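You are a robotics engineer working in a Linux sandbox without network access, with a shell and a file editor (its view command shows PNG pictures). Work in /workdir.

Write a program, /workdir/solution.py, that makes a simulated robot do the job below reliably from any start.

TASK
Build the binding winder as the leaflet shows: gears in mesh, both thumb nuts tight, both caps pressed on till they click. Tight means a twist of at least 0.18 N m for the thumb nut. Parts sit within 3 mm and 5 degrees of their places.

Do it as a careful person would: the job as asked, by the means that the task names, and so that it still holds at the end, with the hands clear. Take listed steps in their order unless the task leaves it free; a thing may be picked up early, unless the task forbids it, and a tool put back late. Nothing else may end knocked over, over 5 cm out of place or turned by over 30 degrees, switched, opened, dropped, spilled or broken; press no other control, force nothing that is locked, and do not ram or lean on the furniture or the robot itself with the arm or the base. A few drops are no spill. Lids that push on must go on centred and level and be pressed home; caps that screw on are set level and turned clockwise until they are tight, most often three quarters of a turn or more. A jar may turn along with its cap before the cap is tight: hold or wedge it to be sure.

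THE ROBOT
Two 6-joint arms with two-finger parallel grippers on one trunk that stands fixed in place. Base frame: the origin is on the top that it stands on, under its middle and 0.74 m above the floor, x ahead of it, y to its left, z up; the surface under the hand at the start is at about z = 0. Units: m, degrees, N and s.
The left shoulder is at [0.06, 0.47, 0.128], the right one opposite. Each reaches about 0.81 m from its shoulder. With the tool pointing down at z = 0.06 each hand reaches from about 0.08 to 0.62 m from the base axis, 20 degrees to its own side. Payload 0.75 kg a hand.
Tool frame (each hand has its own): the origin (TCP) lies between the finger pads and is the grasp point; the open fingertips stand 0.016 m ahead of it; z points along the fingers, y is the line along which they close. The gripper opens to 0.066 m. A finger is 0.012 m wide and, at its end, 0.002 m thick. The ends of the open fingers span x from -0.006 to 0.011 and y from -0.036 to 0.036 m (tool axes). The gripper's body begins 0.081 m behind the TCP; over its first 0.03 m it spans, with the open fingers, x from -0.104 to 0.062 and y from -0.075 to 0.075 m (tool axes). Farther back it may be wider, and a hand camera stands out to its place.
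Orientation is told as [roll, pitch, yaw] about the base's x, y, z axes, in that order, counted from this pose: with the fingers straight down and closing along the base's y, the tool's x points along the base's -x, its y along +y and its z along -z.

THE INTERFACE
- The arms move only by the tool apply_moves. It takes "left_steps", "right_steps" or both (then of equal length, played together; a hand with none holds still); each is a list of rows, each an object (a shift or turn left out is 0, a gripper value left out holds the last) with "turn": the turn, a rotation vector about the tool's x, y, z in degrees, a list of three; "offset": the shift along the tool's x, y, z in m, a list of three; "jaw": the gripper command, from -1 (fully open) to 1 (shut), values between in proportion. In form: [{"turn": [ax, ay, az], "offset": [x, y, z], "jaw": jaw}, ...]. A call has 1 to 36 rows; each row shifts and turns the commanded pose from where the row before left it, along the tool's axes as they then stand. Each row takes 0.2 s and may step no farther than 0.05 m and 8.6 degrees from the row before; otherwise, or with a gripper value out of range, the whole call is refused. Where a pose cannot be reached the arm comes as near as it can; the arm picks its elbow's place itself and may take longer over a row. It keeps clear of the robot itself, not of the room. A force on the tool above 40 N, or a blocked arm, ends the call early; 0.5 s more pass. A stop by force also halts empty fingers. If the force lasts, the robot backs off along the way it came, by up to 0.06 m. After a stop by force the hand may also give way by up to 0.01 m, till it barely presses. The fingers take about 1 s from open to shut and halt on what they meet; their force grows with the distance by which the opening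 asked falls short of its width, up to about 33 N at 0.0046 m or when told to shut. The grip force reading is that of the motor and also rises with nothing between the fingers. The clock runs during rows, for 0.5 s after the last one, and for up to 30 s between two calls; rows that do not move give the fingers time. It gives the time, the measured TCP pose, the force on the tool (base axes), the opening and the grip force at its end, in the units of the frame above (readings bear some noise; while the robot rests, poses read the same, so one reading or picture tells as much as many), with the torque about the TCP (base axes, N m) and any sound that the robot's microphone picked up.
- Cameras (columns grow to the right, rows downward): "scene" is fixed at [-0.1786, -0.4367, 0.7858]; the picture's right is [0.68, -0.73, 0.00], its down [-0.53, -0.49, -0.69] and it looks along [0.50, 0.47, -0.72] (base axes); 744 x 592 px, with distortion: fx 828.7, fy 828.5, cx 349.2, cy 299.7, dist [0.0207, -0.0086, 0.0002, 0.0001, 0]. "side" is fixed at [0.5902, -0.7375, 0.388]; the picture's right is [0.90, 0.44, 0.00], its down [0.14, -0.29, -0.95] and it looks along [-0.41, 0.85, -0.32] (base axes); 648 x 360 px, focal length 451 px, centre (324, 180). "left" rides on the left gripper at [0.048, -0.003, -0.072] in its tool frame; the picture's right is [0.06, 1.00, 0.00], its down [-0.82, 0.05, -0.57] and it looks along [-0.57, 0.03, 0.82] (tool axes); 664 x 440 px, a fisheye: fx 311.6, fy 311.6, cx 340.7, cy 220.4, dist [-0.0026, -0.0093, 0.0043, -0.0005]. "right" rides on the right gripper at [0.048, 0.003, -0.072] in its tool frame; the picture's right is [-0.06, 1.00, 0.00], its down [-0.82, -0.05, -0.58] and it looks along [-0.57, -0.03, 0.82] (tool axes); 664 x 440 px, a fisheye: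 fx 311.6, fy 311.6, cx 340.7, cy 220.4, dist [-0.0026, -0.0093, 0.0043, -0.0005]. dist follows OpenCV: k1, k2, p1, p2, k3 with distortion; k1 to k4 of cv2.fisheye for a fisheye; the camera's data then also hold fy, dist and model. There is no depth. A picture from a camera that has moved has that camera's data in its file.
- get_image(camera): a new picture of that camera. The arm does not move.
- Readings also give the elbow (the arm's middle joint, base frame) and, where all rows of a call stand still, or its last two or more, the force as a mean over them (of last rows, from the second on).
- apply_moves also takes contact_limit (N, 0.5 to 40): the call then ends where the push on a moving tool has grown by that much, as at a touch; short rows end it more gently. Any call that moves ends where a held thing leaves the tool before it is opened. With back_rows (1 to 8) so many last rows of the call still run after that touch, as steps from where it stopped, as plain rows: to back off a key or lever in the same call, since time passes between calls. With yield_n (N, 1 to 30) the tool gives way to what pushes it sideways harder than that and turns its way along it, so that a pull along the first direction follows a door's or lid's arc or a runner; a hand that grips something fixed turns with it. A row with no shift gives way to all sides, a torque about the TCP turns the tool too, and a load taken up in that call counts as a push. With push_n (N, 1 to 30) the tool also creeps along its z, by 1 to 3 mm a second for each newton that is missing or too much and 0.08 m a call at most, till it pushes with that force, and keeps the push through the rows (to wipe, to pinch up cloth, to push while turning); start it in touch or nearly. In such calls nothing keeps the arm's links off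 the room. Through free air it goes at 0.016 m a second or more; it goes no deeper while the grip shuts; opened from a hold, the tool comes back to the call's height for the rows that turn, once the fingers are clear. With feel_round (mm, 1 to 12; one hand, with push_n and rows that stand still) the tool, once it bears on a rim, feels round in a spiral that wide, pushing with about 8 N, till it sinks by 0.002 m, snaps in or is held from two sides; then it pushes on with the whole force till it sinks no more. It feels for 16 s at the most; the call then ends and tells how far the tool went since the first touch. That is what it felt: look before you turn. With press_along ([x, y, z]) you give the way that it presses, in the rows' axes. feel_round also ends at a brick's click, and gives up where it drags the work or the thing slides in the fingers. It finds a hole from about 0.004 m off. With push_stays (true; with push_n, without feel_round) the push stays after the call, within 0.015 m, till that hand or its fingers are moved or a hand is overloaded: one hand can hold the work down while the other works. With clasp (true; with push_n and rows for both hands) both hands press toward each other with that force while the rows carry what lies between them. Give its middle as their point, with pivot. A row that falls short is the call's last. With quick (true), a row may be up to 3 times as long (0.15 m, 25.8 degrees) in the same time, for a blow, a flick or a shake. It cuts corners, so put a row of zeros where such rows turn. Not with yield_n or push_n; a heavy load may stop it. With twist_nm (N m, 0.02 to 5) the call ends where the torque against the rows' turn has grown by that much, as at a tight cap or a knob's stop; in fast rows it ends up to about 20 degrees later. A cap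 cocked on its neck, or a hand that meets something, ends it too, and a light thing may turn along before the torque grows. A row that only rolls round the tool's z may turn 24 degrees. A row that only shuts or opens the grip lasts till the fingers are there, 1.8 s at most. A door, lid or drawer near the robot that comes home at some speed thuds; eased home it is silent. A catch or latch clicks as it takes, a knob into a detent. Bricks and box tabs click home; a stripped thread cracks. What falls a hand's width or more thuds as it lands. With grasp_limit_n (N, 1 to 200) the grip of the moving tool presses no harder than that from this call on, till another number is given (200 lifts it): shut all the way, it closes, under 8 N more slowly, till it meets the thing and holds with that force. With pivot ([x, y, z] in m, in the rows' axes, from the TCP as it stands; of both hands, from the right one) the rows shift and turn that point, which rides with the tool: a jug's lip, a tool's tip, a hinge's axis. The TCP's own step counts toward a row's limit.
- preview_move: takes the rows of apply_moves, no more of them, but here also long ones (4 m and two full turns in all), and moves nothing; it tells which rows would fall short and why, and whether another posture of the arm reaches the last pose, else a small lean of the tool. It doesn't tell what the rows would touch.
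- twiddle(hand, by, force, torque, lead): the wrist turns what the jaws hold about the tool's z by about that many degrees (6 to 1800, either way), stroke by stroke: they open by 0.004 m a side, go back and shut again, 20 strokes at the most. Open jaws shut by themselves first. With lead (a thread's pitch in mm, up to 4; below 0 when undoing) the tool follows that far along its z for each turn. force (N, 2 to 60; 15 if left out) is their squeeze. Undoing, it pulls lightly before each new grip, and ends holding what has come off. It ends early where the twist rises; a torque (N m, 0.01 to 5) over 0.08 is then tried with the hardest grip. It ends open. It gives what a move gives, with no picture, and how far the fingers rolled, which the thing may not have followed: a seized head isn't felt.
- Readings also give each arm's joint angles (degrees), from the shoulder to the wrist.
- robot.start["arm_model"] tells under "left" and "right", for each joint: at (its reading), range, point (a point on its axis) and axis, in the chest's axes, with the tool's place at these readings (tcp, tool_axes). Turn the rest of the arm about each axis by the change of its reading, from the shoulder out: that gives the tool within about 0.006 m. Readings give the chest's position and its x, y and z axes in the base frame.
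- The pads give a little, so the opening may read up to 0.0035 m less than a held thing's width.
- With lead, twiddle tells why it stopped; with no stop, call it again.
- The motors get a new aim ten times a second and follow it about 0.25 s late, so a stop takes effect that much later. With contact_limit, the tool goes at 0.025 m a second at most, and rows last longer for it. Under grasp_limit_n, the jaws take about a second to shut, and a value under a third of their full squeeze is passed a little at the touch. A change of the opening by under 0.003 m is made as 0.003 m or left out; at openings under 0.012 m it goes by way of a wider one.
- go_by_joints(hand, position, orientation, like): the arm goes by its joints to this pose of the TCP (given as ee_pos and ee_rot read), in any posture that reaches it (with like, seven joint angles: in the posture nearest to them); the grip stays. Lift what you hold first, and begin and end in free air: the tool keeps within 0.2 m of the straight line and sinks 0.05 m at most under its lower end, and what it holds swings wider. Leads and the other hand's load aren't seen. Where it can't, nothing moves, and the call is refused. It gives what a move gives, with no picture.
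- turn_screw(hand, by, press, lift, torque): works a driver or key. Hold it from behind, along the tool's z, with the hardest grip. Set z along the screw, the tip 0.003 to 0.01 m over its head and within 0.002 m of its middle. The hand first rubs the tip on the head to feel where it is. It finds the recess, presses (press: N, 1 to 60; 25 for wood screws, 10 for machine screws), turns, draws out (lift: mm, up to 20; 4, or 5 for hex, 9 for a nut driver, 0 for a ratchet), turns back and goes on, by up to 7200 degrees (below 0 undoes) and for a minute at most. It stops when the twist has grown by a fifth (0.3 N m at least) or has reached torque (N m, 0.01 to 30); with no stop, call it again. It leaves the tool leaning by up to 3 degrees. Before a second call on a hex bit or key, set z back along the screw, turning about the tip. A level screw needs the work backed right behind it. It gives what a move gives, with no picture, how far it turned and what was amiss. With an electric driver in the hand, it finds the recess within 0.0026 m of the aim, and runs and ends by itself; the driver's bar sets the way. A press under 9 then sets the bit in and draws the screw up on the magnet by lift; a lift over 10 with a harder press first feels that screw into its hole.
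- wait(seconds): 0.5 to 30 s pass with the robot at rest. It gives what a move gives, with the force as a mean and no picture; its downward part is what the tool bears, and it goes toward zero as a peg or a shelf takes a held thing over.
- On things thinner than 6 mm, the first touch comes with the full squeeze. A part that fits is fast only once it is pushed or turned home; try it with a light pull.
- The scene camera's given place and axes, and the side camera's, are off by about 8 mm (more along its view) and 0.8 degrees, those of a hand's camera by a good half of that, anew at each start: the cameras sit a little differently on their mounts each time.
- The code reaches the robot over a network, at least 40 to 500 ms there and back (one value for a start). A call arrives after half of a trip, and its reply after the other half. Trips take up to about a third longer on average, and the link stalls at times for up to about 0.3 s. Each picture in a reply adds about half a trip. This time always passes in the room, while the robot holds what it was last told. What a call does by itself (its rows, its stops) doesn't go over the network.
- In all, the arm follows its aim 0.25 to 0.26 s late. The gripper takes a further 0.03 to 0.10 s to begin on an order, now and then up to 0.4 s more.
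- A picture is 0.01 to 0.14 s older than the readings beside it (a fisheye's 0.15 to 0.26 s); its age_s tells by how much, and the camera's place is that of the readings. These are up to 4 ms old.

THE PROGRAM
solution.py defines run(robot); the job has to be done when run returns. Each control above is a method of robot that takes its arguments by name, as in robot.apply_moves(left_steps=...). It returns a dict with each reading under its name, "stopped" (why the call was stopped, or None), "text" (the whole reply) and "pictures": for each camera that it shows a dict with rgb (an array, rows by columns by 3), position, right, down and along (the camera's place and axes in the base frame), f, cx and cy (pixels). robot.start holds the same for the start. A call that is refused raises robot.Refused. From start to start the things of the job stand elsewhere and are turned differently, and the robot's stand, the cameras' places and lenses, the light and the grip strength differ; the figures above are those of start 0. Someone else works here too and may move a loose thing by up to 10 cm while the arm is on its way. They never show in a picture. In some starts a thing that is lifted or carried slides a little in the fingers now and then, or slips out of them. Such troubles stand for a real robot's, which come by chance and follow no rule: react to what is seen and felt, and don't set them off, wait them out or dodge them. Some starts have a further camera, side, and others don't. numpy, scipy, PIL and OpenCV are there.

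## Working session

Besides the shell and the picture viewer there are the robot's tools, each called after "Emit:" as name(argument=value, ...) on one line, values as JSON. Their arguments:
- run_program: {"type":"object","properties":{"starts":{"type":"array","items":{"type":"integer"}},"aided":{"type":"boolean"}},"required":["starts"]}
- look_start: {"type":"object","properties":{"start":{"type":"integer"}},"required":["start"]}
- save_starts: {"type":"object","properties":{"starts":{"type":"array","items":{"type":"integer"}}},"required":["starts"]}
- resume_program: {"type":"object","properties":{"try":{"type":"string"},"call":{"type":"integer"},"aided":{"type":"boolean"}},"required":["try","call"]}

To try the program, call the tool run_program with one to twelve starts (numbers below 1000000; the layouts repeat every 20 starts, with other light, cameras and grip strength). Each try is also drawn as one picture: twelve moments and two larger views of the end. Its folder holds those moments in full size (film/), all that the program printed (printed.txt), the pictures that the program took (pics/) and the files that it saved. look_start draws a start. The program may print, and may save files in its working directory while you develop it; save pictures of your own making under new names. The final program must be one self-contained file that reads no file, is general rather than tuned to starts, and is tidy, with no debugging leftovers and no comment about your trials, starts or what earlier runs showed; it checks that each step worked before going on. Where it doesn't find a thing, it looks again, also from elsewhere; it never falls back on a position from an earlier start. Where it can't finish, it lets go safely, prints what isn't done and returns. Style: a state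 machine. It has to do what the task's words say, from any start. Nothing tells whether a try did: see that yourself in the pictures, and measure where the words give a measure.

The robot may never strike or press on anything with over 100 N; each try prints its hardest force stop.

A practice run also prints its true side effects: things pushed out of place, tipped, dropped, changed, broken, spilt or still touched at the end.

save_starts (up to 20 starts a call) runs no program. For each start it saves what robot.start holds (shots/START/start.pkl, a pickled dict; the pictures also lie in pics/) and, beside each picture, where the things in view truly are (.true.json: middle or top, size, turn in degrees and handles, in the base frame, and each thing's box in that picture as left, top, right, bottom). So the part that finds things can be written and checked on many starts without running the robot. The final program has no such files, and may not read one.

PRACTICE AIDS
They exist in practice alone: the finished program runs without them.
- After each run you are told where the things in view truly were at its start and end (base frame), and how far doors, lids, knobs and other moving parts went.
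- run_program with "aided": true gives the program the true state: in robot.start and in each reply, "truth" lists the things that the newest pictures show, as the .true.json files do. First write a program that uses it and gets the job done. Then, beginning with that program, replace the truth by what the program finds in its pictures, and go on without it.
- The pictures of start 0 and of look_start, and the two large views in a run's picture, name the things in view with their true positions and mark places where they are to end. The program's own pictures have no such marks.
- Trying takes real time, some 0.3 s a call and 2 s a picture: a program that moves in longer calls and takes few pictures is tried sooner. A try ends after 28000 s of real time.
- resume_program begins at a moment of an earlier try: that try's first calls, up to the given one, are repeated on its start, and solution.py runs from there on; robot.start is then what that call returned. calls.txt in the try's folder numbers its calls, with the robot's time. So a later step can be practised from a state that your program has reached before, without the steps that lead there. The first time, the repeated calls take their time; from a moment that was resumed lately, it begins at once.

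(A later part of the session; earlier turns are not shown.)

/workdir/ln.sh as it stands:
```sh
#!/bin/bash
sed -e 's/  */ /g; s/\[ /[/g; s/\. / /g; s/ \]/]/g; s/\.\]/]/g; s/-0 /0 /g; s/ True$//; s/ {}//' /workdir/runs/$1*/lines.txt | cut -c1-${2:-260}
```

Emit:
run_program(starts=[60,61,62,63,64,65,66,67,68,69,70,71])

```text
start 60: the program ran to its end; ended at 1000 s after 480 calls; force stops 0; side effects: none; picture: runs/020_start60/film.png
truly, at the start (base frame, m): large gear middle [0.214, -0.177, 0.038], turned 16.0 degrees; small gear middle [0.15, -0.028, 0.031], turned -98.0 degrees; middle gear middle [0.181, 0.042, 0.02], turned 102.0 degrees; bridge plate middle [0.445, 0.05, 0.028], turned -90.0 degrees; crank middle [0.36, -0.305, 0.032], turned -117.0 degrees; binding reel middle [0.367, 0.302, 0.024], turned -153.0 degrees; thumb nut middle [0.499, 0.248, 0.02], turned 1.0 degrees; thumb nut middle [0.358, -0.137, 0.02], turned 152.0 degrees; crank cap middle [0.461, -0.119, 0.019], turned 110.0 degrees; reel cap middle [0.371, 0.231, 0.019], turned -102.0 degrees; winder base middle [0.305, 0.05, 0.041], turned -90.0 degrees; grey project board middle [0.35, 0.05, 0.012], turned -90.0 degrees; winder leaflet middle [0.629, 0.034, 0.133], turned -91.0 degrees; turned holly flag middle [0.267, -0.396, 0.001], its own corners [[0.291, -0.435, 0.001], [0.294, -0.36, 0.001], [0.194, -0.393, 0.0], [0.194, -0.393, 0.0]], 100% lying open; turned star flag middle [0.395, -0.394, 0.001], its own corners [[0.422, -0.432, 0.001], [0.421, -0.356, 0.001], [0.322, -0.394, 0.0], [0.322, -0.394, 0.0]], 100% lying open; turned deer flag middle [0.394, -0.505, 0.001], its own corners [[0.42, -0.543, 0.001], [0.42, -0.467, 0.001], [0.32, -0.505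, 0.001], [0.32, -0.505, 0.001]], 100% lying open
truly, at the end (base frame, m): large gear middle [0.305, -0.003, 0.056], turned 1.0 degrees; small gear middle [0.305, 0.1, 0.061], turned -120.0 degrees; middle gear middle [0.305, 0.058, 0.041], turned 90.0 degrees; bridge plate middle [0.306, 0.049, 0.056], turned -90.0 degrees; crank middle [0.305, -0.023, 0.081], turned -90.0 degrees; binding reel middle [0.305, 0.1, 0.073], turned 150.0 degrees; thumb nut middle [0.305, 0.174, 0.068], turned -9.0 degrees; thumb nut middle [0.305, -0.076, 0.068], turned 146.0 degrees; crank cap middle [0.305, -0.003, 0.082], turned 125.0 degrees; reel cap middle [0.305, 0.1, 0.092], turned -132.0 degrees; turned star flag middle [0.395, -0.394, 0.001], its own corners [[0.422, -0.432, 0.001], [0.421, -0.356, 0.001], [0.322, -0.394, 0.0], [0.322, -0.394, 0.0]], 100% lying open; turned holly flag middle [0.267, -0.396, 0.001], its own corners [[0.291, -0.435, 0.001], [0.294, -0.36, 0.001], [0.194, -0.393, 0.0], [0.194, -0.393, 0.0]], 100% lying open; turned deer flag middle [0.394, -0.505, 0.001], its own corners [[0.42, -0.543, 0.001], [0.42, -0.467, 0.001], [0.32, -0.505, 0.001], [0.32, -0.505, 0.001]], 100% lying open; turned forest flag middle [0.259, -0.521, 0.001], its own corners [[0.272, -0.564, 0.001], [0.296, -0.493, 0.001], [0.189, -0.499, 0.0], [0.189, -0.499, 0.0]], 100% lying open; winder base middle [0.305, 0.049, 0.041], turned -90.0 degrees; grey project board middle [0.35, 0.05, 0.012], turned -90.0 degrees
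pick: the middle gear is not where it was
mount: the bridge plate does not go down
The winder is built.
calls {'apply_moves': (368, 2057), 'get_image': (106, 286), 'wait': (6, 17)} cpu 55

start 61: the program ran to its end; ended at 1081 s after 546 calls; force stops 0; side effects: none; picture: runs/020_start61/film.png
truly, at the start (base frame, m): large gear middle [0.265, -0.195, 0.038], turned -168.0 degrees; small gear middle [0.23, 0.463, 0.043], turned -40.0 degrees; middle gear middle [0.21, 0.29, 0.023], turned 154.0 degrees; bridge plate middle [0.445, 0.1, 0.028], turned -90.0 degrees; crank middle [0.37, -0.262, 0.032], turned 158.0 degrees; binding reel middle [0.417, 0.385, 0.024], turned -105.0 degrees; thumb nut middle [0.456, 0.272, 0.02], turned -88.0 degrees; thumb nut middle [0.438, -0.113, 0.02], turned 44.0 degrees; crank cap middle [0.495, -0.039, 0.019], turned -56.0 degrees; reel cap middle [0.392, 0.238, 0.019], turned 102.0 degrees; winder base middle [0.305, 0.1, 0.041], turned -90.0 degrees; grey project board middle [0.35, 0.1, 0.012], turned -90.0 degrees; winder leaflet middle [0.625, 0.1, 0.133], turned -90.0 degrees; turned holly flag middle [0.267, -0.346, 0.001], its own corners [[0.291, -0.385, 0.001], [0.294, -0.31, 0.001], [0.193, -0.343, 0.0], [0.193, -0.343, 0.0]], 100% lying open; turned star flag middle [0.395, -0.344, 0.001], its own corners [[0.422, -0.382, 0.001], [0.42, -0.306, 0.001], [0.322, -0.344, 0.0], [0.322, -0.344, 0.0]], 100% lying open
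truly, at the end (base frame, m): large gear middle [0.305, 0.048, 0.056], turned -179.0 degrees; small gear middle [0.306, 0.151, 0.061], turned -92.0 degrees; middle gear middle [0.305, 0.109, 0.041], turned 158.0 degrees; bridge plate middle [0.305, 0.101, 0.056], turned -90.0 degrees; crank middle [0.306, 0.027, 0.081], turned -89.0 degrees; binding reel middle [0.306, 0.151, 0.073], turned 178.0 degrees; thumb nut middle [0.305, 0.225, 0.068], turned -146.0 degrees; thumb nut middle [0.305, -0.025, 0.068], turned 40.0 degrees; crank cap middle [0.305, 0.048, 0.082], turned -40.0 degrees; reel cap middle [0.306, 0.151, 0.092], turned 88.0 degrees; turned star flag middle [0.395, -0.344, 0.001], its own corners [[0.422, -0.382, 0.001], [0.42, -0.306, 0.001], [0.322, -0.344, 0.0], [0.322, -0.344, 0.0]], 100% lying open; turned deer flag middle [0.394, -0.455, 0.001], its own corners [[0.42, -0.493, 0.001], [0.42, -0.417, 0.001], [0.32, -0.455, 0.001], [0.32, -0.455, 0.001]], 100% lying open; turned holly flag middle [0.267, -0.346, 0.001], its own corners [[0.291, -0.385, 0.001], [0.294, -0.31, 0.001], [0.193, -0.343, 0.0], [0.193, -0.343, 0.0]], 100% lying open; turned forest flag middle [0.259, -0.471, 0.001], its own corners [[0.272, -0.515, 0.001], [0.295, -0.443, 0.001], [0.189, -0.45, 0.0], [0.189, -0.45, 0.0]], 100% lying open; winder base middle [0.305, 0.1, 0.041], turned -90.0 degrees; grey project board middle [0.35, 0.1, 0.012], turned -90.0 degrees
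The winder is built.
calls {'apply_moves': (439, 2319), 'get_image': (105, 265), 'wait': (2, 2)} cpu 53

start 62: the program ran to its end; ended at 1187 s after 537 calls; force stops 0; side effects: none; picture: runs/020_start62/film.png
truly, at the start (base frame, m): large gear middle [0.278, -0.224, 0.038], turned -80.0 degrees; small gear middle [0.21, 0.418, 0.043], turned 127.0 degrees; middle gear middle [0.171, 0.327, 0.018], turned 175.0 degrees; bridge plate middle [0.445, 0.05, 0.028], turned -90.0 degrees; crank middle [0.379, -0.31, 0.032], turned -147.0 degrees; binding reel middle [0.346, 0.314, 0.024], turned 21.0 degrees; thumb nut middle [0.396, 0.183, 0.02], turned 164.0 degrees; thumb nut middle [0.405, -0.145, 0.02], turned 167.0 degrees; crank cap middle [0.497, -0.136, 0.019], turned 1.0 degrees; reel cap middle [0.467, 0.264, 0.019], turned -105.0 degrees; winder base middle [0.305, 0.05, 0.041], turned -90.0 degrees; grey project board middle [0.35, 0.05, 0.012], turned -90.0 degrees; turned star flag middle [0.395, -0.394, 0.001], its own corners [[0.422, -0.432, 0.001], [0.42, -0.356, 0.001], [0.322, -0.394, 0.0], [0.322, -0.394, 0.0]], 100% lying open; turned holly flag middle [0.267, -0.396, 0.001], its own corners [[0.291, -0.435, 0.001], [0.294, -0.36, 0.001], [0.193, -0.393, 0.0], [0.193, -0.393, 0.0]], 100% lying open; winder leaflet middle [0.625, 0.05, 0.133], turned -90.0 degrees
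truly, at the end (base frame, m): large gear middle [0.305, -0.002, 0.056], turned -89.0 degrees; small gear middle [0.305, 0.101, 0.061], turned 89.0 degrees; middle gear middle [0.305, 0.059, 0.041], turned -134.0 degrees; bridge plate middle [0.305, 0.05, 0.056], turned -90.0 degrees; crank middle [0.306, -0.023, 0.081], turned -89.0 degrees; binding reel middle [0.306, 0.101, 0.073], turned -1.0 degrees; thumb nut middle [0.305, 0.175, 0.068], turned 126.0 degrees; thumb nut middle [0.305, -0.075, 0.068], turned 163.0 degrees; crank cap middle [0.305, -0.002, 0.082], turned 16.0 degrees; reel cap middle [0.305, 0.101, 0.092], turned -135.0 degrees; turned star flag middle [0.395, -0.394, 0.001], its own corners [[0.422, -0.432, 0.001], [0.42, -0.356, 0.001], [0.322, -0.394, 0.0], [0.322, -0.394, 0.0]], 100% lying open; turned holly flag middle [0.267, -0.396, 0.001], its own corners [[0.291, -0.435, 0.001], [0.294, -0.36, 0.001], [0.193, -0.393, 0.0], [0.193, -0.393, 0.0]], 100% lying open; turned deer flag middle [0.394, -0.505, 0.001], its own corners [[0.42, -0.543, 0.001], [0.42, -0.467, 0.001], [0.32, -0.505, 0.001], [0.32, -0.505, 0.001]], 100% lying open; turned forest flag middle [0.259, -0.521, 0.001], its own corners [[0.272, -0.565, 0.001], [0.295, -0.493, 0.001], [0.189, -0.5, 0.0], [0.189, -0.5, 0.0]], 100% lying open; winder base middle [0.305, 0.05, 0.041], turned -90.0 degrees; grey project board middle [0.35, 0.05, 0.012], turned -90.0 degrees
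The winder is built.
calls {'apply_moves': (425, 2340), 'get_image': (110, 312), 'wait': (2, 3)} cpu 53

start 63: the program ran to its end; ended at 1121 s after 517 calls; force stops 0; side effects: none; picture: runs/020_start63/film.png
truly, at the start (base frame, m): large gear middle [0.193, -0.187, 0.038], turned 3.0 degrees; small gear middle [0.292, 0.338, 0.043], turned -115.0 degrees; middle gear middle [0.192, 0.119, 0.023], turned 151.0 degrees; bridge plate middle [0.445, 0.05, 0.028], turned -90.0 degrees; crank middle [0.523, -0.225, 0.029], turned -172.0 degrees; binding reel middle [0.41, 0.407, 0.024], turned 32.0 degrees; thumb nut middle [0.375, 0.241, 0.02], turned -16.0 degrees; thumb nut middle [0.377, 0.007, 0.02], turned -95.0 degrees; crank cap middle [0.39, -0.141, 0.019], turned -122.0 degrees; reel cap middle [0.331, 0.234, 0.019], turned -178.0 degrees; winder base middle [0.305, 0.05, 0.041], turned -90.0 degrees; grey project board middle [0.35, 0.05, 0.012], turned -90.0 degrees; turned star flag middle [0.395, -0.394, 0.001], its own corners [[0.422, -0.432, 0.001], [0.42, -0.356, 0.001], [0.322, -0.394, 0.0], [0.322, -0.394, 0.0]], 100% lying open; turned holly flag middle [0.267, -0.396, 0.001], its own corners [[0.291, -0.435, 0.001], [0.294, -0.36, 0.001], [0.193, -0.393, 0.0], [0.193, -0.393, 0.0]], 100% lying open; winder leaflet middle [0.625, 0.05, 0.133], turned -90.0 degrees; turned deer flag middle [0.394, -0.505, 0.001], its own corners [[0.42, -0.543, 0.001], [0.42, -0.467, 0.001], [0.32, -0.505, 0.001], [0.32, -0.505, 0.001]], 100% lying open
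truly, at the end (base frame, m): large gear middle [0.305, -0.003, 0.056], turned 0.0 degrees; small gear middle [0.305, 0.101, 0.061], turned -148.0 degrees; middle gear middle [0.305, 0.058, 0.041], turned 156.0 degrees; bridge plate middle [0.305, 0.05, 0.056], turned -90.0 degrees; crank middle [0.304, -0.024, 0.081], turned -90.0 degrees; binding reel middle [0.306, 0.101, 0.073], turned -58.0 degrees; thumb nut middle [0.305, 0.174, 0.068], turned -67.0 degrees; thumb nut middle [0.305, -0.076, 0.068], turned -100.0 degrees; crank cap middle [0.305, -0.003, 0.082], turned -108.0 degrees; reel cap middle [0.305, 0.101, 0.092], turned -163.0 degrees; turned star flag middle [0.395, -0.394, 0.001], its own corners [[0.422, -0.432, 0.001], [0.42, -0.356, 0.001], [0.322, -0.394, 0.0], [0.322, -0.394, 0.0]], 100% lying open; turned holly flag middle [0.267, -0.396, 0.001], its own corners [[0.291, -0.435, 0.001], [0.294, -0.36, 0.001], [0.193, -0.393, 0.0], [0.193, -0.393, 0.0]], 100% lying open; turned deer flag middle [0.394, -0.505, 0.001], its own corners [[0.42, -0.543, 0.001], [0.42, -0.467, 0.001], [0.32, -0.505, 0.001], [0.32, -0.505, 0.001]], 100% lying open; turned forest flag middle [0.259, -0.521, 0.001], its own corners [[0.272, -0.565, 0.001], [0.295, -0.493, 0.001], [0.189, -0.5, 0.0], [0.189, -0.5, 0.0]], 100% lying open; winder base middle [0.305, 0.049, 0.041], turned -90.0 degrees; grey project board middle [0.35, 0.05, 0.012], turned -90.0 degrees
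pick: the small gear is not where it was
The winder is built.
calls {'apply_moves': (405, 2287), 'get_image': (108, 315), 'wait': (4, 7)} cpu 56

start 64: the program ran to its end; ended at 868 s after 461 calls; force stops 0; side effects: none; picture: runs/020_start64/film.png
truly, at the start (base frame, m): large gear middle [0.175, -0.065, 0.035], turned -80.0 degrees; small gear middle [0.293, 0.45, 0.037], turned 20.0 degrees; middle gear middle [0.206, 0.407, 0.023], turned -91.0 degrees; bridge plate middle [0.445, 0.05, 0.028], turned -90.0 degrees; crank middle [0.374, -0.29, 0.032], turned -5.0 degrees; binding reel middle [0.42, 0.345, 0.024], turned -26.0 degrees; thumb nut middle [0.373, 0.231, 0.02], turned 144.0 degrees; thumb nut middle [0.381, 0.055, 0.02], turned -48.0 degrees; crank cap middle [0.442, -0.115, 0.019], turned 17.0 degrees; reel cap middle [0.456, 0.233, 0.019], turned 153.0 degrees; winder base middle [0.305, 0.05, 0.041], turned -90.0 degrees; grey project board middle [0.35, 0.05, 0.012], turned -90.0 degrees; winder leaflet middle [0.623, 0.056, 0.133], turned -90.0 degrees; turned star flag middle [0.395, -0.394, 0.001], its own corners [[0.422, -0.432, 0.001], [0.42, -0.356, 0.001], [0.322, -0.394, 0.0], [0.322, -0.394, 0.0]], 100% lying open; turned holly flag middle [0.267, -0.396, 0.001], its own corners [[0.291, -0.435, 0.001], [0.294, -0.36, 0.001], [0.193, -0.393, 0.0], [0.193, -0.393, 0.0]], 100% lying open
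truly, at the end (base frame, m): large gear middle [0.305, -0.003, 0.056], turned -179.0 degrees; small gear middle [0.305, 0.101, 0.061], turned -61.0 degrees; middle gear middle [0.305, 0.058, 0.041], turned -135.0 degrees; bridge plate middle [0.305, 0.049, 0.056], turned -90.0 degrees; crank middle [0.306, -0.024, 0.081], turned -89.0 degrees; binding reel middle [0.305, 0.1, 0.073], turned -61.0 degrees; thumb nut middle [0.305, 0.175, 0.068], turned 110.0 degrees; thumb nut middle [0.305, -0.075, 0.068], turned -122.0 degrees; crank cap middle [0.305, -0.003, 0.082], turned 32.0 degrees; reel cap middle [0.305, 0.101, 0.092], turned 124.0 degrees; turned star flag middle [0.395, -0.394, 0.001], its own corners [[0.422, -0.432, 0.001], [0.42, -0.356, 0.001], [0.322, -0.394, 0.0], [0.322, -0.394, 0.0]], 100% lying open; turned holly flag middle [0.267, -0.396, 0.001], its own corners [[0.291, -0.435, 0.001], [0.294, -0.36, 0.001], [0.193, -0.393, 0.0], [0.193, -0.393, 0.0]], 100% lying open; turned deer flag middle [0.394, -0.505, 0.001], its own corners [[0.42, -0.543, 0.001], [0.42, -0.467, 0.001], [0.32, -0.505, 0.001], [0.32, -0.505, 0.001]], 100% lying open; turned forest flag middle [0.259, -0.521, 0.001], its own corners [[0.272, -0.565, 0.001], [0.295, -0.493, 0.001], [0.189, -0.5, 0.0], [0.189, -0.5, 0.0]], 100% lying open; winder base middle [0.305, 0.05, 0.041], turned -90.0 degrees; grey project board middle [0.35, 0.05, 0.012], turned -90.0 degrees
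The winder is built.
calls {'apply_moves': (358, 1956), 'get_image': (101, 240), 'wait': (2, 5)} cpu 52

start 65: the program ran to its end; ended at 1311 s after 543 calls; force stops 0; side effects: none; picture: runs/020_start65/film.png
truly, at the start (base frame, m): large gear middle [0.167, -0.115, 0.034], turned 6.0 degrees; small gear middle [0.158, 0.185, 0.031], turned -145.0 degrees; middle gear middle [0.164, 0.028, 0.017], turned -124.0 degrees; bridge plate middle [0.445, 0.05, 0.028], turned -90.0 degrees; crank middle [0.385, -0.242, 0.032], turned 139.0 degrees; binding reel middle [0.461, 0.399, 0.024], turned -159.0 degrees; thumb nut middle [0.368, 0.247, 0.02], turned 78.0 degrees; thumb nut middle [0.438, -0.134, 0.02], turned 50.0 degrees; crank cap middle [0.391, -0.15, 0.019], turned -123.0 degrees; reel cap middle [0.444, 0.251, 0.019], turned 7.0 degrees; winder base middle [0.305, 0.05, 0.041], turned -90.0 degrees; grey project board middle [0.35, 0.05, 0.012], turned -90.0 degrees; turned star flag middle [0.395, -0.394, 0.001], its own corners [[0.422, -0.432, 0.001], [0.421, -0.356, 0.001], [0.322, -0.394, 0.0], [0.322, -0.394, 0.0]], 100% lying open; turned holly flag middle [0.267, -0.396, 0.001], its own corners [[0.291, -0.435, 0.001], [0.294, -0.36, 0.001], [0.194, -0.393, 0.0], [0.194, -0.393, 0.0]], 100% lying open; winder leaflet middle [0.631, 0.053, 0.133], turned -90.0 degrees; turned deer flag middle [0.394, -0.505, 0.001], its own corners [[0.42, -0.543, 0.001], [0.42, -0.467, 0.001], [0.32, -0.505, 0.001], [0.32, -0.505, 0.001]], 100% lying open
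truly, at the end (base frame, m): large gear middle [0.305, -0.002, 0.056], turned 2.0 degrees; small gear middle [0.305, 0.101, 0.061], turned -116.0 degrees; middle gear middle [0.305, 0.058, 0.041], turned 156.0 degrees; bridge plate middle [0.304, 0.051, 0.056], turned -90.0 degrees; crank middle [0.306, -0.023, 0.081], turned -88.0 degrees; binding reel middle [0.305, 0.101, 0.073], turned 154.0 degrees; thumb nut middle [0.305, 0.175, 0.068], turned 31.0 degrees; thumb nut middle [0.305, -0.075, 0.068], turned 55.0 degrees; crank cap middle [0.305, -0.002, 0.082], turned -109.0 degrees; reel cap middle [0.305, 0.101, 0.092], turned -23.0 degrees; turned star flag middle [0.395, -0.394, 0.001], its own corners [[0.422, -0.432, 0.001], [0.421, -0.356, 0.001], [0.322, -0.394, 0.0], [0.322, -0.394, 0.0]], 100% lying open; turned holly flag middle [0.267, -0.396, 0.001], its own corners [[0.291, -0.435, 0.001], [0.294, -0.36, 0.001], [0.194, -0.393, 0.0], [0.194, -0.393, 0.0]], 100% lying open; turned deer flag middle [0.394, -0.505, 0.001], its own corners [[0.42, -0.543, 0.001], [0.42, -0.467, 0.001], [0.32, -0.505, 0.001], [0.32, -0.505, 0.001]], 100% lying open; turned forest flag middle [0.259, -0.521, 0.001], its own corners [[0.272, -0.564, 0.001], [0.296, -0.493, 0.001], [0.189, -0.499, 0.0], [0.189, -0.499, 0.0]], 100% lying open; winder base middle [0.305, 0.05, 0.041], turned -90.0 degrees; grey project board middle [0.35, 0.05, 0.012], turned -90.0 degrees
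mount: the left hand was stopped: stopped in row 19 (left hand): the held thing left the tool; the commanded pose is now the measured one
plan: found no way to bring the bridge plate to its place
mount: the left hand was stopped: stopped in row 13 (left hand): the held thing left the tool; the commanded pose is now the measured one
The winder is built.
calls {'apply_moves': (419, 2414), 'get_image': (116, 303), 'wait': (8, 30)} cpu 164

start 66: the program ran to its end; ended at 1119 s after 547 calls; force stops 0; side effects: none; picture: runs/020_start66/film.png
truly, at the start (base frame, m): large gear middle [0.158, -0.085, 0.033], turned 108.0 degrees; small gear middle [0.302, 0.386, 0.043], turned 117.0 degrees; middle gear middle [0.151, 0.142, 0.011], turned -105.0 degrees; bridge plate middle [0.445, 0.05, 0.028], turned -90.0 degrees; crank middle [0.412, -0.197, 0.032], turned -143.0 degrees; binding reel middle [0.406, 0.282, 0.024], turned 115.0 degrees; thumb nut middle [0.322, 0.226, 0.02], turned 0.0 degrees; thumb nut middle [0.39, -0.125, 0.02], turned -155.0 degrees; crank cap middle [0.384, -0.068, 0.019], turned 62.0 degrees; reel cap middle [0.39, 0.071, 0.019], turned -109.0 degrees; winder base middle [0.305, 0.05, 0.041], turned -90.0 degrees; grey project board middle [0.35, 0.05, 0.012], turned -90.0 degrees; winder leaflet middle [0.627, 0.032, 0.133], turned -89.0 degrees; turned star flag middle [0.395, -0.394, 0.001], its own corners [[0.422, -0.432, 0.001], [0.421, -0.356, 0.001], [0.322, -0.394, 0.0], [0.322, -0.394, 0.0]], 100% lying open; turned holly flag middle [0.267, -0.396, 0.001], its own corners [[0.291, -0.435, 0.001], [0.294, -0.36, 0.001], [0.194, -0.393, 0.0], [0.194, -0.393, 0.0]], 100% lying open
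truly, at the end (base frame, m): large gear middle [0.309, 0.0, 0.056], turned -4.0 degrees; small gear middle [0.316, 0.102, 0.061], turned 83.0 degrees; middle gear middle [0.313, 0.06, 0.041], turned -92.0 degrees; bridge plate middle [0.312, 0.052, 0.056], turned -93.0 degrees; crank middle [0.412, -0.197, 0.032], turned -143.0 degrees; binding reel middle [0.406, 0.282, 0.024], turned 115.0 degrees; thumb nut middle [0.32, 0.176, 0.068], turned -26.0 degrees; thumb nut middle [0.305, -0.073, 0.068], turned 174.0 degrees; crank cap middle [0.384, -0.068, 0.019], turned 62.0 degrees; reel cap middle [0.39, 0.071, 0.019], turned -109.0 degrees; turned star flag middle [0.395, -0.394, 0.001], its own corners [[0.422, -0.432, 0.001], [0.421, -0.356, 0.001], [0.322, -0.394, 0.0], [0.322, -0.394, 0.0]], 100% lying open; turned holly flag middle [0.267, -0.396, 0.001], its own corners [[0.291, -0.435, 0.001], [0.294, -0.36, 0.001], [0.194, -0.393, 0.0], [0.194, -0.393, 0.0]], 100% lying open; turned deer flag middle [0.394, -0.505, 0.001], its own corners [[0.42, -0.543, 0.001], [0.42, -0.467, 0.001], [0.32, -0.505, 0.001], [0.32, -0.505, 0.001]], 100% lying open; turned forest flag middle [0.259, -0.521, 0.001], its own corners [[0.272, -0.564, 0.001], [0.296, -0.493, 0.001], [0.189, -0.499, 0.0], [0.189, -0.499, 0.0]], 100% lying open; winder base middle [0.313, 0.052, 0.041], turned -93.0 degrees; grey project board middle [0.35, 0.05, 0.012], turned -90.0 degrees
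fasten: the fingers did not get the thumb nut
fasten: the left hand was stopped: stopped in row 7 (left hand): the held thing left the tool; the commanded pose is now the measured one
fasten: the left hand was stopped: stopped in row 7 (left hand): the held thing left the tool; the commanded pose is now the measured one
fasten: the left hand was stopped: stopped in row 7 (left hand): the held thing left the tool; the commanded pose is now the measured one
Not done: thumb nut, reel, crank, crank cap, reel cap
calls {'apply_moves': (437, 2450), 'get_image': (100, 235), 'wait': (10, 13)} cpu 50

start 67: the program ran to its end; ended at 1320 s after 558 calls; force stops 0; side effects: none; picture: runs/020_start67/film.png
truly, at the start (base frame, m): large gear middle [0.247, -0.201, 0.038], turned -49.0 degrees; small gear middle [0.215, 0.125, 0.043], turned 144.0 degrees; middle gear middle [0.167, 0.285, 0.017], turned -22.0 degrees; bridge plate middle [0.445, 0.05, 0.028], turned -90.0 degrees; crank middle [0.349, -0.279, 0.032], turned -57.0 degrees; binding reel middle [0.369, 0.279, 0.024], turned 104.0 degrees; thumb nut middle [0.394, 0.002, 0.02], turned 173.0 degrees; thumb nut middle [0.471, -0.161, 0.02], turned -21.0 degrees; crank cap middle [0.408, -0.168, 0.019], turned -22.0 degrees; reel cap middle [0.386, 0.142, 0.019], turned 1.0 degrees; winder base middle [0.305, 0.05, 0.041], turned -90.0 degrees; grey project board middle [0.35, 0.05, 0.012], turned -90.0 degrees; turned star flag middle [0.395, -0.394, 0.001], its own corners [[0.422, -0.432, 0.001], [0.42, -0.356, 0.001], [0.322, -0.394, 0.0], [0.322, -0.394, 0.0]], 100% lying open; turned holly flag middle [0.267, -0.396, 0.001], its own corners [[0.291, -0.435, 0.001], [0.294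, -0.36, 0.001], [0.193, -0.393, 0.0], [0.193, -0.393, 0.0]], 100% lying open; winder leaflet middle [0.625, 0.05, 0.133], turned -90.0 degrees; turned deer flag middle [0.394, -0.505, 0.001], its own corners [[0.42, -0.543, 0.001], [0.42, -0.467, 0.001], [0.32, -0.505, 0.001], [0.32, -0.505, 0.001]], 100% lying open
truly, at the end (base frame, m): large gear middle [0.306, -0.002, 0.056], turned 0.0 degrees; small gear middle [0.305, 0.101, 0.061], turned 152.0 degrees; middle gear middle [0.305, 0.059, 0.041], turned -23.0 degrees; bridge plate middle [0.305, 0.051, 0.056], turned -90.0 degrees; crank middle [0.306, -0.022, 0.081], turned -90.0 degrees; binding reel middle [0.304, 0.102, 0.073], turned 62.0 degrees; thumb nut middle [0.305, 0.175, 0.068], turned -177.0 degrees; thumb nut middle [0.306, -0.075, 0.068], turned -36.0 degrees; crank cap middle [0.306, -0.002, 0.082], turned -7.0 degrees; reel cap middle [0.305, 0.101, 0.092], turned -22.0 degrees; turned star flag middle [0.395, -0.394, 0.001], its own corners [[0.422, -0.432, 0.001], [0.42, -0.356, 0.001], [0.322, -0.394, 0.0], [0.322, -0.394, 0.0]], 100% lying open; turned holly flag middle [0.267, -0.396, 0.001], its own corners [[0.291, -0.435, 0.001], [0.294, -0.36, 0.001], [0.193, -0.393, 0.0], [0.193, -0.393, 0.0]], 100% lying open; turned deer flag middle [0.394, -0.505, 0.001], its own corners [[0.42, -0.543, 0.001], [0.42, -0.467, 0.001], [0.32, -0.505, 0.001], [0.32, -0.505, 0.001]], 100% lying open; turned forest flag middle [0.259, -0.521, 0.001], its own corners [[0.272, -0.565, 0.001], [0.295, -0.493, 0.001], [0.189, -0.5, 0.0], [0.189, -0.5, 0.0]], 100% lying open; winder base middle [0.305, 0.05, 0.041], turned -90.0 degrees; grey project board middle [0.35, 0.05, 0.012], turned -90.0 degrees
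survey: the board and the base were not seen well enough
The winder is built.
calls {'apply_moves': (436, 2519), 'get_image': (118, 318), 'wait': (4, 8)} cpu 59

start 68: the program ran to its end; ended at 921 s after 483 calls; force stops 0; side effects: none; picture: runs/020_start68/film.png
truly, at the start (base frame, m): large gear middle [0.26, -0.212, 0.038], turned 20.0 degrees; small gear middle [0.161, 0.146, 0.031], turned 139.0 degrees; middle gear middle [0.196, 0.35, 0.023], turned 165.0 degrees; bridge plate middle [0.445, 0.05, 0.028], turned -90.0 degrees; crank middle [0.463, -0.238, 0.032], turned -84.0 degrees; binding reel middle [0.43, 0.332, 0.024], turned 93.0 degrees; thumb nut middle [0.38, 0.224, 0.02], turned 6.0 degrees; thumb nut middle [0.495, -0.123, 0.02], turned 43.0 degrees; crank cap middle [0.498, 0.026, 0.019], turned 71.0 degrees; reel cap middle [0.453, 0.249, 0.019], turned -115.0 degrees; winder base middle [0.305, 0.05, 0.041], turned -90.0 degrees; grey project board middle [0.35, 0.05, 0.012], turned -90.0 degrees; winder leaflet middle [0.625, 0.032, 0.133], turned -90.0 degrees; turned star flag middle [0.395, -0.394, 0.001], its own corners [[0.422, -0.432, 0.001], [0.42, -0.356, 0.001], [0.322, -0.394, 0.0], [0.322, -0.394, 0.0]], 100% lying open; turned holly flag middle [0.267, -0.396, 0.001], its own corners [[0.291, -0.435, 0.001], [0.294, -0.36, 0.001], [0.193, -0.393, 0.0], [0.193, -0.393, 0.0]], 100% lying open
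truly, at the end (base frame, m): large gear middle [0.305, -0.003, 0.056], turned 1.0 degrees; small gear middle [0.305, 0.101, 0.061], turned 154.0 degrees; middle gear middle [0.305, 0.058, 0.041], turned 157.0 degrees; bridge plate middle [0.306, 0.049, 0.056], turned -90.0 degrees; crank middle [0.306, -0.023, 0.081], turned -89.0 degrees; binding reel middle [0.304, 0.1, 0.073], turned 64.0 degrees; thumb nut middle [0.305, 0.174, 0.068], turned -35.0 degrees; thumb nut middle [0.305, -0.076, 0.068], turned 26.0 degrees; crank cap middle [0.305, -0.003, 0.082], turned 54.0 degrees; reel cap middle [0.305, 0.101, 0.092], turned -145.0 degrees; turned star flag middle [0.395, -0.394, 0.001], its own corners [[0.422, -0.432, 0.001], [0.42, -0.356, 0.001], [0.322, -0.394, 0.0], [0.322, -0.394, 0.0]], 100% lying open; turned holly flag middle [0.267, -0.396, 0.001], its own corners [[0.291, -0.435, 0.001], [0.294, -0.36, 0.001], [0.193, -0.393, 0.0], [0.193, -0.393, 0.0]], 100% lying open; turned deer flag middle [0.394, -0.505, 0.001], its own corners [[0.42, -0.543, 0.001], [0.42, -0.467, 0.001], [0.32, -0.505, 0.001], [0.32, -0.505, 0.001]], 100% lying open; turned forest flag middle [0.259, -0.521, 0.001], its own corners [[0.272, -0.565, 0.001], [0.295, -0.493, 0.001], [0.189, -0.5, 0.0], [0.189, -0.5, 0.0]], 100% lying open; winder base middle [0.305, 0.049, 0.041], turned -90.0 degrees; grey project board middle [0.35, 0.05, 0.012], turned -90.0 degrees
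The winder is built.
calls {'apply_moves': (380, 2029), 'get_image': (101, 260), 'wait': (2, 3)} cpu 54

start 69: the program ran to its end; ended at 1151 s after 539 calls; force stops 0; side effects: none; picture: runs/020_start69/film.png
truly, at the start (base frame, m): large gear middle [0.154, -0.124, 0.032], turned -10.0 degrees; small gear middle [0.193, 0.398, 0.043], turned -30.0 degrees; middle gear middle [0.309, 0.353, 0.023], turned -37.0 degrees; bridge plate middle [0.445, 0.05, 0.028], turned -90.0 degrees; crank middle [0.466, -0.301, 0.032], turned 102.0 degrees; binding reel middle [0.472, 0.329, 0.024], turned 97.0 degrees; thumb nut middle [0.397, 0.204, 0.02], turned 14.0 degrees; thumb nut middle [0.384, -0.077, 0.02], turned 142.0 degrees; crank cap middle [0.399, 0.061, 0.019], turned 68.0 degrees; reel cap middle [0.353, 0.258, 0.019], turned -55.0 degrees; winder base middle [0.305, 0.05, 0.041], turned -90.0 degrees; grey project board middle [0.35, 0.05, 0.012], turned -90.0 degrees; winder leaflet middle [0.625, 0.05, 0.133], turned -90.0 degrees; turned star flag middle [0.395, -0.394, 0.001], its own corners [[0.422, -0.432, 0.001], [0.42, -0.356, 0.001], [0.322, -0.394, 0.0], [0.322, -0.394, 0.0]], 100% lying open; turned holly flag middle [0.267, -0.396, 0.001], its own corners [[0.291, -0.435, 0.001], [0.294, -0.36, 0.001], [0.193, -0.393, 0.0], [0.193, -0.393, 0.0]], 100% lying open
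truly, at the end (base frame, m): large gear middle [0.306, -0.002, 0.056], turned -90.0 degrees; small gear middle [0.306, 0.101, 0.061], turned -59.0 degrees; middle gear middle [0.306, 0.059, 0.041], turned -91.0 degrees; bridge plate middle [0.305, 0.051, 0.056], turned -90.0 degrees; crank middle [0.306, -0.023, 0.081], turned -90.0 degrees; binding reel middle [0.307, 0.101, 0.073], turned 31.0 degrees; thumb nut middle [0.306, 0.175, 0.068], turned -23.0 degrees; thumb nut middle [0.305, -0.075, 0.068], turned 158.0 degrees; crank cap middle [0.306, -0.002, 0.082], turned 53.0 degrees; reel cap middle [0.306, 0.101, 0.092], turned -89.0 degrees; turned star flag middle [0.395, -0.394, 0.001], its own corners [[0.422, -0.432, 0.001], [0.42, -0.356, 0.001], [0.322, -0.394, 0.0], [0.322, -0.394, 0.0]], 100% lying open; turned holly flag middle [0.267, -0.396, 0.001], its own corners [[0.291, -0.435, 0.001], [0.294, -0.36, 0.001], [0.193, -0.393, 0.0], [0.193, -0.393, 0.0]], 100% lying open; turned deer flag middle [0.394, -0.505, 0.001], its own corners [[0.42, -0.543, 0.001], [0.42, -0.467, 0.001], [0.32, -0.505, 0.001], [0.32, -0.505, 0.001]], 100% lying open; turned forest flag middle [0.259, -0.521, 0.001], its own corners [[0.272, -0.565, 0.001], [0.295, -0.493, 0.001], [0.189, -0.5, 0.0], [0.189, -0.5, 0.0]], 100% lying open; winder base middle [0.306, 0.05, 0.041], turned -90.0 degrees; grey project board middle [0.35, 0.05, 0.012], turned -90.0 degrees
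pick: the middle gear is not where it was
pick: the left hand was stopped: left hand out of reach, approached as far as the arm can
The winder is built.
calls {'apply_moves': (421, 2356), 'get_image': (112, 281), 'wait': (6, 8)} cpu 59

start 70: the program ran to its end; ended at 741 s after 182 calls; force stops 0; side effects: none; picture: runs/020_start70/film.png
truly, at the start (base frame, m): large gear middle [0.158, 0.079, 0.033], turned -8.0 degrees; small gear middle [0.222, -0.045, 0.043], turned -165.0 degrees; middle gear middle [0.275, 0.299, 0.023], turned 73.0 degrees; bridge plate middle [0.445, 0.1, 0.028], turned -90.0 degrees; crank middle [0.404, -0.26, 0.032], turned -1.0 degrees; binding reel middle [0.432, 0.358, 0.024], turned 101.0 degrees; thumb nut middle [0.336, 0.324, 0.02], turned -17.0 degrees; thumb nut middle [0.381, -0.026, 0.02], turned 0.0 degrees; crank cap middle [0.499, -0.021, 0.019], turned 155.0 degrees; reel cap middle [0.455, 0.273, 0.019], turned -171.0 degrees; winder base middle [0.305, 0.1, 0.041], turned -90.0 degrees; grey project board middle [0.35, 0.1, 0.012], turned -90.0 degrees; winder leaflet middle [0.628, 0.111, 0.133], turned -89.0 degrees; turned holly flag middle [0.267, -0.346, 0.001], its own corners [[0.291, -0.385, 0.001], [0.294, -0.31, 0.001], [0.193, -0.343, 0.0], [0.193, -0.343, 0.0]], 100% lying open; turned star flag middle [0.395, -0.344, 0.001], its own corners [[0.422, -0.382, 0.001], [0.421, -0.306, 0.001], [0.322, -0.344, 0.0], [0.322, -0.344, 0.0]], 100% lying open
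truly, at the end (base frame, m): large gear middle [0.305, 0.048, 0.056], turned -90.0 degrees; small gear middle [0.305, 0.151, 0.061], turned -150.0 degrees; middle gear middle [0.305, 0.109, 0.041], turned 67.0 degrees; bridge plate middle [0.375, 0.102, 0.025], turned -88.0 degrees; crank middle [0.404, -0.26, 0.032], turned -1.0 degrees; binding reel middle [0.432, 0.358, 0.024], turned 101.0 degrees; thumb nut middle [0.336, 0.324, 0.02], turned -17.0 degrees; thumb nut middle [0.381, -0.026, 0.02], turned 0.0 degrees; crank cap middle [0.499, -0.021, 0.019], turned 155.0 degrees; reel cap middle [0.455, 0.273, 0.019], turned -171.0 degrees; turned star flag middle [0.395, -0.344, 0.001], its own corners [[0.422, -0.382, 0.001], [0.421, -0.306, 0.001], [0.322, -0.344, 0.0], [0.322, -0.344, 0.0]], 100% lying open; turned deer flag middle [0.394, -0.455, 0.001], its own corners [[0.42, -0.493, 0.001], [0.42, -0.417, 0.001], [0.32, -0.455, 0.001], [0.32, -0.455, 0.001]], 100% lying open; turned holly flag middle [0.267, -0.346, 0.001], its own corners [[0.291, -0.385, 0.001], [0.294, -0.31, 0.001], [0.193, -0.343, 0.0], [0.193, -0.343, 0.0]], 100% lying open; turned forest flag middle [0.259, -0.471, 0.001], its own corners [[0.272, -0.514, 0.001], [0.296, -0.443, 0.001], [0.189, -0.449, 0.0], [0.189, -0.449, 0.0]], 100% lying open; grey project board middle [0.35, 0.1, 0.012], turned -90.0 degrees; winder base middle [0.305, 0.1, 0.041], turned -90.0 degrees
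mount: the left hand was stopped: stopped in row 10 (left hand): the held thing left the tool; the commanded pose is now the measured one
mount: the left hand was stopped: stopped in row 17 (left hand): the held thing left the tool; the commanded pose is now the measured one
plan: found no way to bring the bridge plate to its place
plan: found no way to bring the bridge plate to its place
plan: found no way to bring the bridge plate to its place
plan: found no way to bring the bridge plate to its place
plan: found no way to bring the bridge plate to its place
plan: found no way to bring the bridge plate to its place
plan: found no way to bring the bridge plate to its place
Not done: bridge plate, thumb nut, thumb nut, reel, crank, crank cap, reel cap
calls {'apply_moves': (109, 695), 'get_image': (55, 155), 'wait': (18, 152)} cpu 448

start 71: the program ran to its end; ended at 966 s after 530 calls; force stops 0; side effects: none; picture: runs/020_start71/film.png
truly, at the start (base frame, m): large gear middle [0.3, -0.235, 0.038], turned -40.0 degrees; small gear middle [0.202, 0.084, 0.043], turned 32.0 degrees; middle gear middle [0.227, 0.424, 0.023], turned -62.0 degrees; bridge plate middle [0.445, 0.05, 0.028], turned -90.0 degrees; crank middle [0.422, -0.308, 0.032], turned 8.0 degrees; binding reel middle [0.466, 0.369, 0.024], turned -174.0 degrees; thumb nut middle [0.35, 0.255, 0.02], turned -90.0 degrees; thumb nut middle [0.441, -0.155, 0.02], turned -105.0 degrees; crank cap middle [0.482, -0.155, 0.019], turned -90.0 degrees; reel cap middle [0.444, 0.249, 0.019], turned 59.0 degrees; winder base middle [0.305, 0.05, 0.041], turned -90.0 degrees; grey project board middle [0.35, 0.05, 0.012], turned -90.0 degrees; turned star flag middle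 [0.395, -0.394, 0.001], its own corners [[0.422, -0.432, 0.001], [0.42, -0.356, 0.001], [0.322, -0.394, 0.0], [0.322, -0.394, 0.0]], 100% lying open; turned holly flag middle [0.267, -0.396, 0.001], its own corners [[0.291, -0.435, 0.001], [0.294, -0.36, 0.001], [0.193, -0.393, 0.0], [0.193, -0.393, 0.0]], 100% lying open; winder leaflet middle [0.629, 0.045, 0.133], turned -91.0 degrees; turned deer flag middle [0.394, -0.505, 0.001], its own corners [[0.42, -0.543, 0.001], [0.42, -0.467, 0.001], [0.32, -0.505, 0.001], [0.32, -0.505, 0.001]], 100% lying open
truly, at the end (base frame, m): large gear middle [0.285, -0.003, 0.056], turned -6.0 degrees; small gear middle [0.297, 0.099, 0.061], turned 23.0 degrees; middle gear middle [0.292, 0.057, 0.041], turned -119.0 degrees; bridge plate middle [0.291, 0.049, 0.056], turned -96.0 degrees; crank middle [0.283, -0.023, 0.081], turned -97.0 degrees; binding reel middle [0.297, 0.1, 0.073], turned 113.0 degrees; thumb nut middle [0.305, 0.173, 0.068], turned -145.0 degrees; thumb nut middle [0.277, -0.076, 0.068], turned -100.0 degrees; crank cap middle [0.285, -0.003, 0.082], turned -51.0 degrees; reel cap middle [0.297, 0.099, 0.092], turned 31.0 degrees; turned star flag middle [0.395, -0.394, 0.001], its own corners [[0.422, -0.432, 0.001], [0.42, -0.356, 0.001], [0.322, -0.394, 0.0], [0.322, -0.394, 0.0]], 100% lying open; turned holly flag middle [0.267, -0.396, 0.001], its own corners [[0.291, -0.435, 0.001], [0.294, -0.36, 0.001], [0.193, -0.393, 0.0], [0.193, -0.393, 0.0]], 100% lying open; turned deer flag middle [0.394, -0.505, 0.001], its own corners [[0.42, -0.543, 0.001], [0.42, -0.467, 0.001], [0.32, -0.505, 0.001], [0.32, -0.505, 0.001]], 100% lying open; turned forest flag middle [0.259, -0.521, 0.001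], its own corners [[0.272, -0.565, 0.001], [0.295, -0.493, 0.001], [0.189, -0.5, 0.0], [0.189, -0.5, 0.0]], 100% lying open; grey project board middle [0.35, 0.05, 0.012], turned -90.0 degrees; winder base middle [0.291, 0.048, 0.041], turned -96.0 degrees
pick: the middle gear is not where it was
The winder is built.
calls {'apply_moves': (419, 2073), 'get_image': (107, 249), 'wait': (4, 6)} cpu 52
```

```bash
cd /workdir; ./ln.sh 020_start66 130 | grep -n "== fasten" | head; ./ln.sh 020_start66 130 | awk '/== fasten/{c++} c>=2' | grep -v "settle" | head -110
```

```text
241:195 == fasten thumb nut 347.2
320:318 == fasten thumb nut 619.1
398:428 == fasten thumb nut 859.8
429:477 == fasten thumb nut 968.0
461:528 == fasten thumb nut 1081.7
474:544 == fasten thumb nut 1111.9
318 == fasten thumb nut 619.1
321 base 0.69 153 [-0.7 -1.2 -0.3]
327 stroke -319.2 1.0 25.2 False [-0.2 0.4 5.5]
330 base 0.79 119 [0.3 0.4 -0.7]
335 stroke -318.9 2.1 24.2 False [1 0.9 4.7]
343 stroke -320.4 3.9 24.2 False [1 1.4 3.9]
346 base 0.58 124 [-0.2 -0.2 -0.2]
354 stroke -318.2 3.6 24.4 False [0.3 1.6 4.1]
357 base 0.57 117 [-0.1 0 -0.4]
364 stroke -319.6 1.2 23.4 False [4.2 -1.1 3.2]
367 base 0.60 138 [0.5 0.7 0.5]
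373 stroke -319.7 4.8 25.0 False [0.8 0.7 4.7]
376 base 0.55 128 [0.2 0.3 -0.1]
381 stroke -310.9 -8.0 25.2 True [1.5 1 5.6]
384 base 0.63 173 [0 -0.2 -0]
392 slow -49.1 10.6 25.2 False
395 base 0.59 157 [-0.1 0 0.1]
400 slow -49.4 12.9 25.2 False
403 base 0.60 157 [0.1 0 0.1]
412 slow -49.1 12.7 25.2 False
415 base 0.64 121 [0.1 0.2 -3.7]
420 TROUBLE the fingers did not get the thumb nut
420 == recover thumb nut 845.9
423 == search thumb nut 849.1
425 base 0.83 614 [-0.2 -0.1 5.1]
425 best thumb nut 0.80
427 best thumb nut 0.78
427 == check thumb nut 859.8
428 on pin 0:0.74 6:0.58 2:0.76 4:0.77 10:0.54 p1.0
428 check [0 0.1 0.6 0.4 0.1 0] False
428 == fasten thumb nut 859.8
436 stroke -27.1 -7.7 25.2 True [-0.5 1.4 7]
442 slow -48.7 14.5 25.0 False
452 slow -49.5 6.1 25.2 False
461 slow -48.9 8.3 25.2 False
464 base 0.79 131 [0 0 -0.5]
469 TROUBLE the left hand was stopped: stopped in row 7 (left hand): the held thing left the tool; the commanded pose is now the m
469 == recover thumb nut 958.9
472 == search thumb nut 962.1
474 base 0.77 607 [-1.7 3.5 1.2]
474 best thumb nut 0.77
476 best thumb nut 0.77
476 == check thumb nut 968.0
477 on pin 0:0.70 6:0.65 2:0.71 4:0.70 10:0.42 p1.0
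477 check [0 0.1 2.3 0.6 0.2 0] False
477 == fasten thumb nut 968.0
485 stroke -32.0 -7.2 25.2 True [-0.4 -0.6 7.6]
494 slow -49.4 13.8 25.0 False
503 slow -48.7 21.0 25.2 False
513 slow -49.2 14.9 25.2 False
520 TROUBLE the left hand was stopped: stopped in row 7 (left hand): the held thing left the tool; the commanded pose is now the m
520 == recover thumb nut 1071.8
523 == search thumb nut 1075.0
525 base 0.80 620 [-0.7 1.3 0.6]
525 best thumb nut 0.75
527 best thumb nut 0.80
527 == check thumb nut 1081.7
528 on pin 0:0.77 6:0.65 2:0.76 4:0.74 10:0.51 p1.0
528 check [-0.1 0 3 0.6 0.2 0] False
528 == fasten thumb nut 1081.7
536 TROUBLE the left hand was stopped: stopped in row 7 (left hand): the held thing left the tool; the commanded pose is now the m
536 == recover thumb nut 1101.8
539 == search thumb nut 1105.0
541 base 0.82 617 [-0.9 2.1 1.1]
541 best thumb nut 0.77
543 best thumb nut 0.81
543 == check thumb nut 1111.9
544 on pin 0:0.72 6:0.64 2:0.68 4:0.66 10:0.49 p1.0
544 check [0 0.1 3.9 0.5 0.1 0] False
544 == fasten thumb nut 1111.9
544 == finish thumb nut 1111.9
```

```bash
cd /workdir; ./ln.sh 020_start71 130 | awk '/== fasten/{c++} c>=1' | grep -E "==|stroke|slow|final|base|check" | head -70
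```

```text
176 == fasten thumb nut 298.4
179 base 0.78 352 [0.4 -0.2 -0.9]
185 stroke 319.3 7.3 24.0 False [0.2 0.5 6.5]
193 stroke 319.7 6.4 24.0 False [-0.2 -0.2 4.8]
196 base 0.71 297 [-4.1 -10.1 -0.5]
202 stroke 70.2 -5.5 22.1 True [-2.4 -5.4 5.9]
205 base 0.89 522 [-2.1 -3.9 -1.6]
211 slow 49.9 2.9 25.0 False
220 slow 49.8 6.0 25.0 False
229 slow 50.1 3.4 25.0 False
238 stroke 319.9 3.2 25.0 False [-0.2 0.8 6.5]
247 stroke 318.7 3.9 25.0 False [-0.8 0.6 6.7]
254 stroke 319.7 2.0 25.0 False [-0.8 0.9 7.5]
261 stroke 319.3 4.2 25.0 False [-1 0.3 6.2]
269 stroke 95.1 -13.4 24.6 True [-1.2 0.5 8]
272 base 0.84 589 [0 -0.5 -0.1]
275 slow 11.3 -0.6 25.0
276 final 13.2 36.9
291 slow 4.4 -13.0 24.6
292 final 7.0 30.0
294 == check thumb nut 535.3
295 check [0.1 0 0 -0.5 0.1 0]
295 == choose thumb nut 535.3
295 == prepare thumb nut 535.3
295 == plan thumb nut 535.3
295 == pick thumb nut 535.3
304 == mount thumb nut 552.3
306 base 0.83 82 [-0.1 -0.7 0.5]
313 base 0.88 66 [0.1 0 -1.6]
316 == check thumb nut 570.2
317 check [0 0 -0.4 -0.1 0.9 5.8] False
317 == fasten thumb nut 570.2
320 base 0.76 199 [0 -0.2 0.5]
325 stroke -319.9 3.1 24.0 False [0.1 0.4 6.3]
328 base 0.72 145 [-0.3 -0.6 -1.1]
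332 stroke -320.0 3.9 24.6 False [2.2 0.2 7.4]
335 base 0.56 154 [0 0.2 -0.4]
339 stroke -319.2 2.1 25.0 False [1.2 1.6 7.3]
342 base 0.54 157 [0.1 0.1 -0]
346 stroke -319.4 6.1 25.0 False [2.3 0.7 6]
349 base 0.52 159 [0.1 0.2 0.2]
354 stroke -319.5 2.6 24.3 False [3.5 -0.3 6.1]
357 base 0.55 159 [0 0.1 -0.1]
361 stroke -320.0 0.4 25.0 False [1.2 0.7 6.3]
364 base 0.51 155 [0 -0.2 0.1]
368 stroke -278.9 -22.2 24.6 True [1.2 1.9 6.2]
371 base 0.76 303 [0.2 0.4 1.7]
381 slow -23.3 -13.8 25.0
382 final -25.1 32.8
393 slow -8.2 -2.3 25.0
394 final -11.2 23.8
396 == check thumb nut 735.5
397 base 0.77 315 [-0.2 -0.5 -0.2]
397 check [0 0.1 0 0.1 0.1 0]
397 == choose thumb nut 735.5
397 == prepare reel 735.5
399 base 0.78 399 [0.1 0.5 0.2]
399 == plan reel 738.2
399 == pick reel 738.2
409 == mount reel 755.4
435 == check reel 798.2
436 check [0 -0.1 0 -0.1 0.2 0] False
436 == choose reel 798.2
436 == prepare crank 798.2
438 == plan crank 801.3
438 == pick crank 801.3
450 == mount crank 828.4
469 == check crank 862.7
470 check [-0.1 0.2 -0.7 0 0 0] False
470 == choose crank 862.7
```

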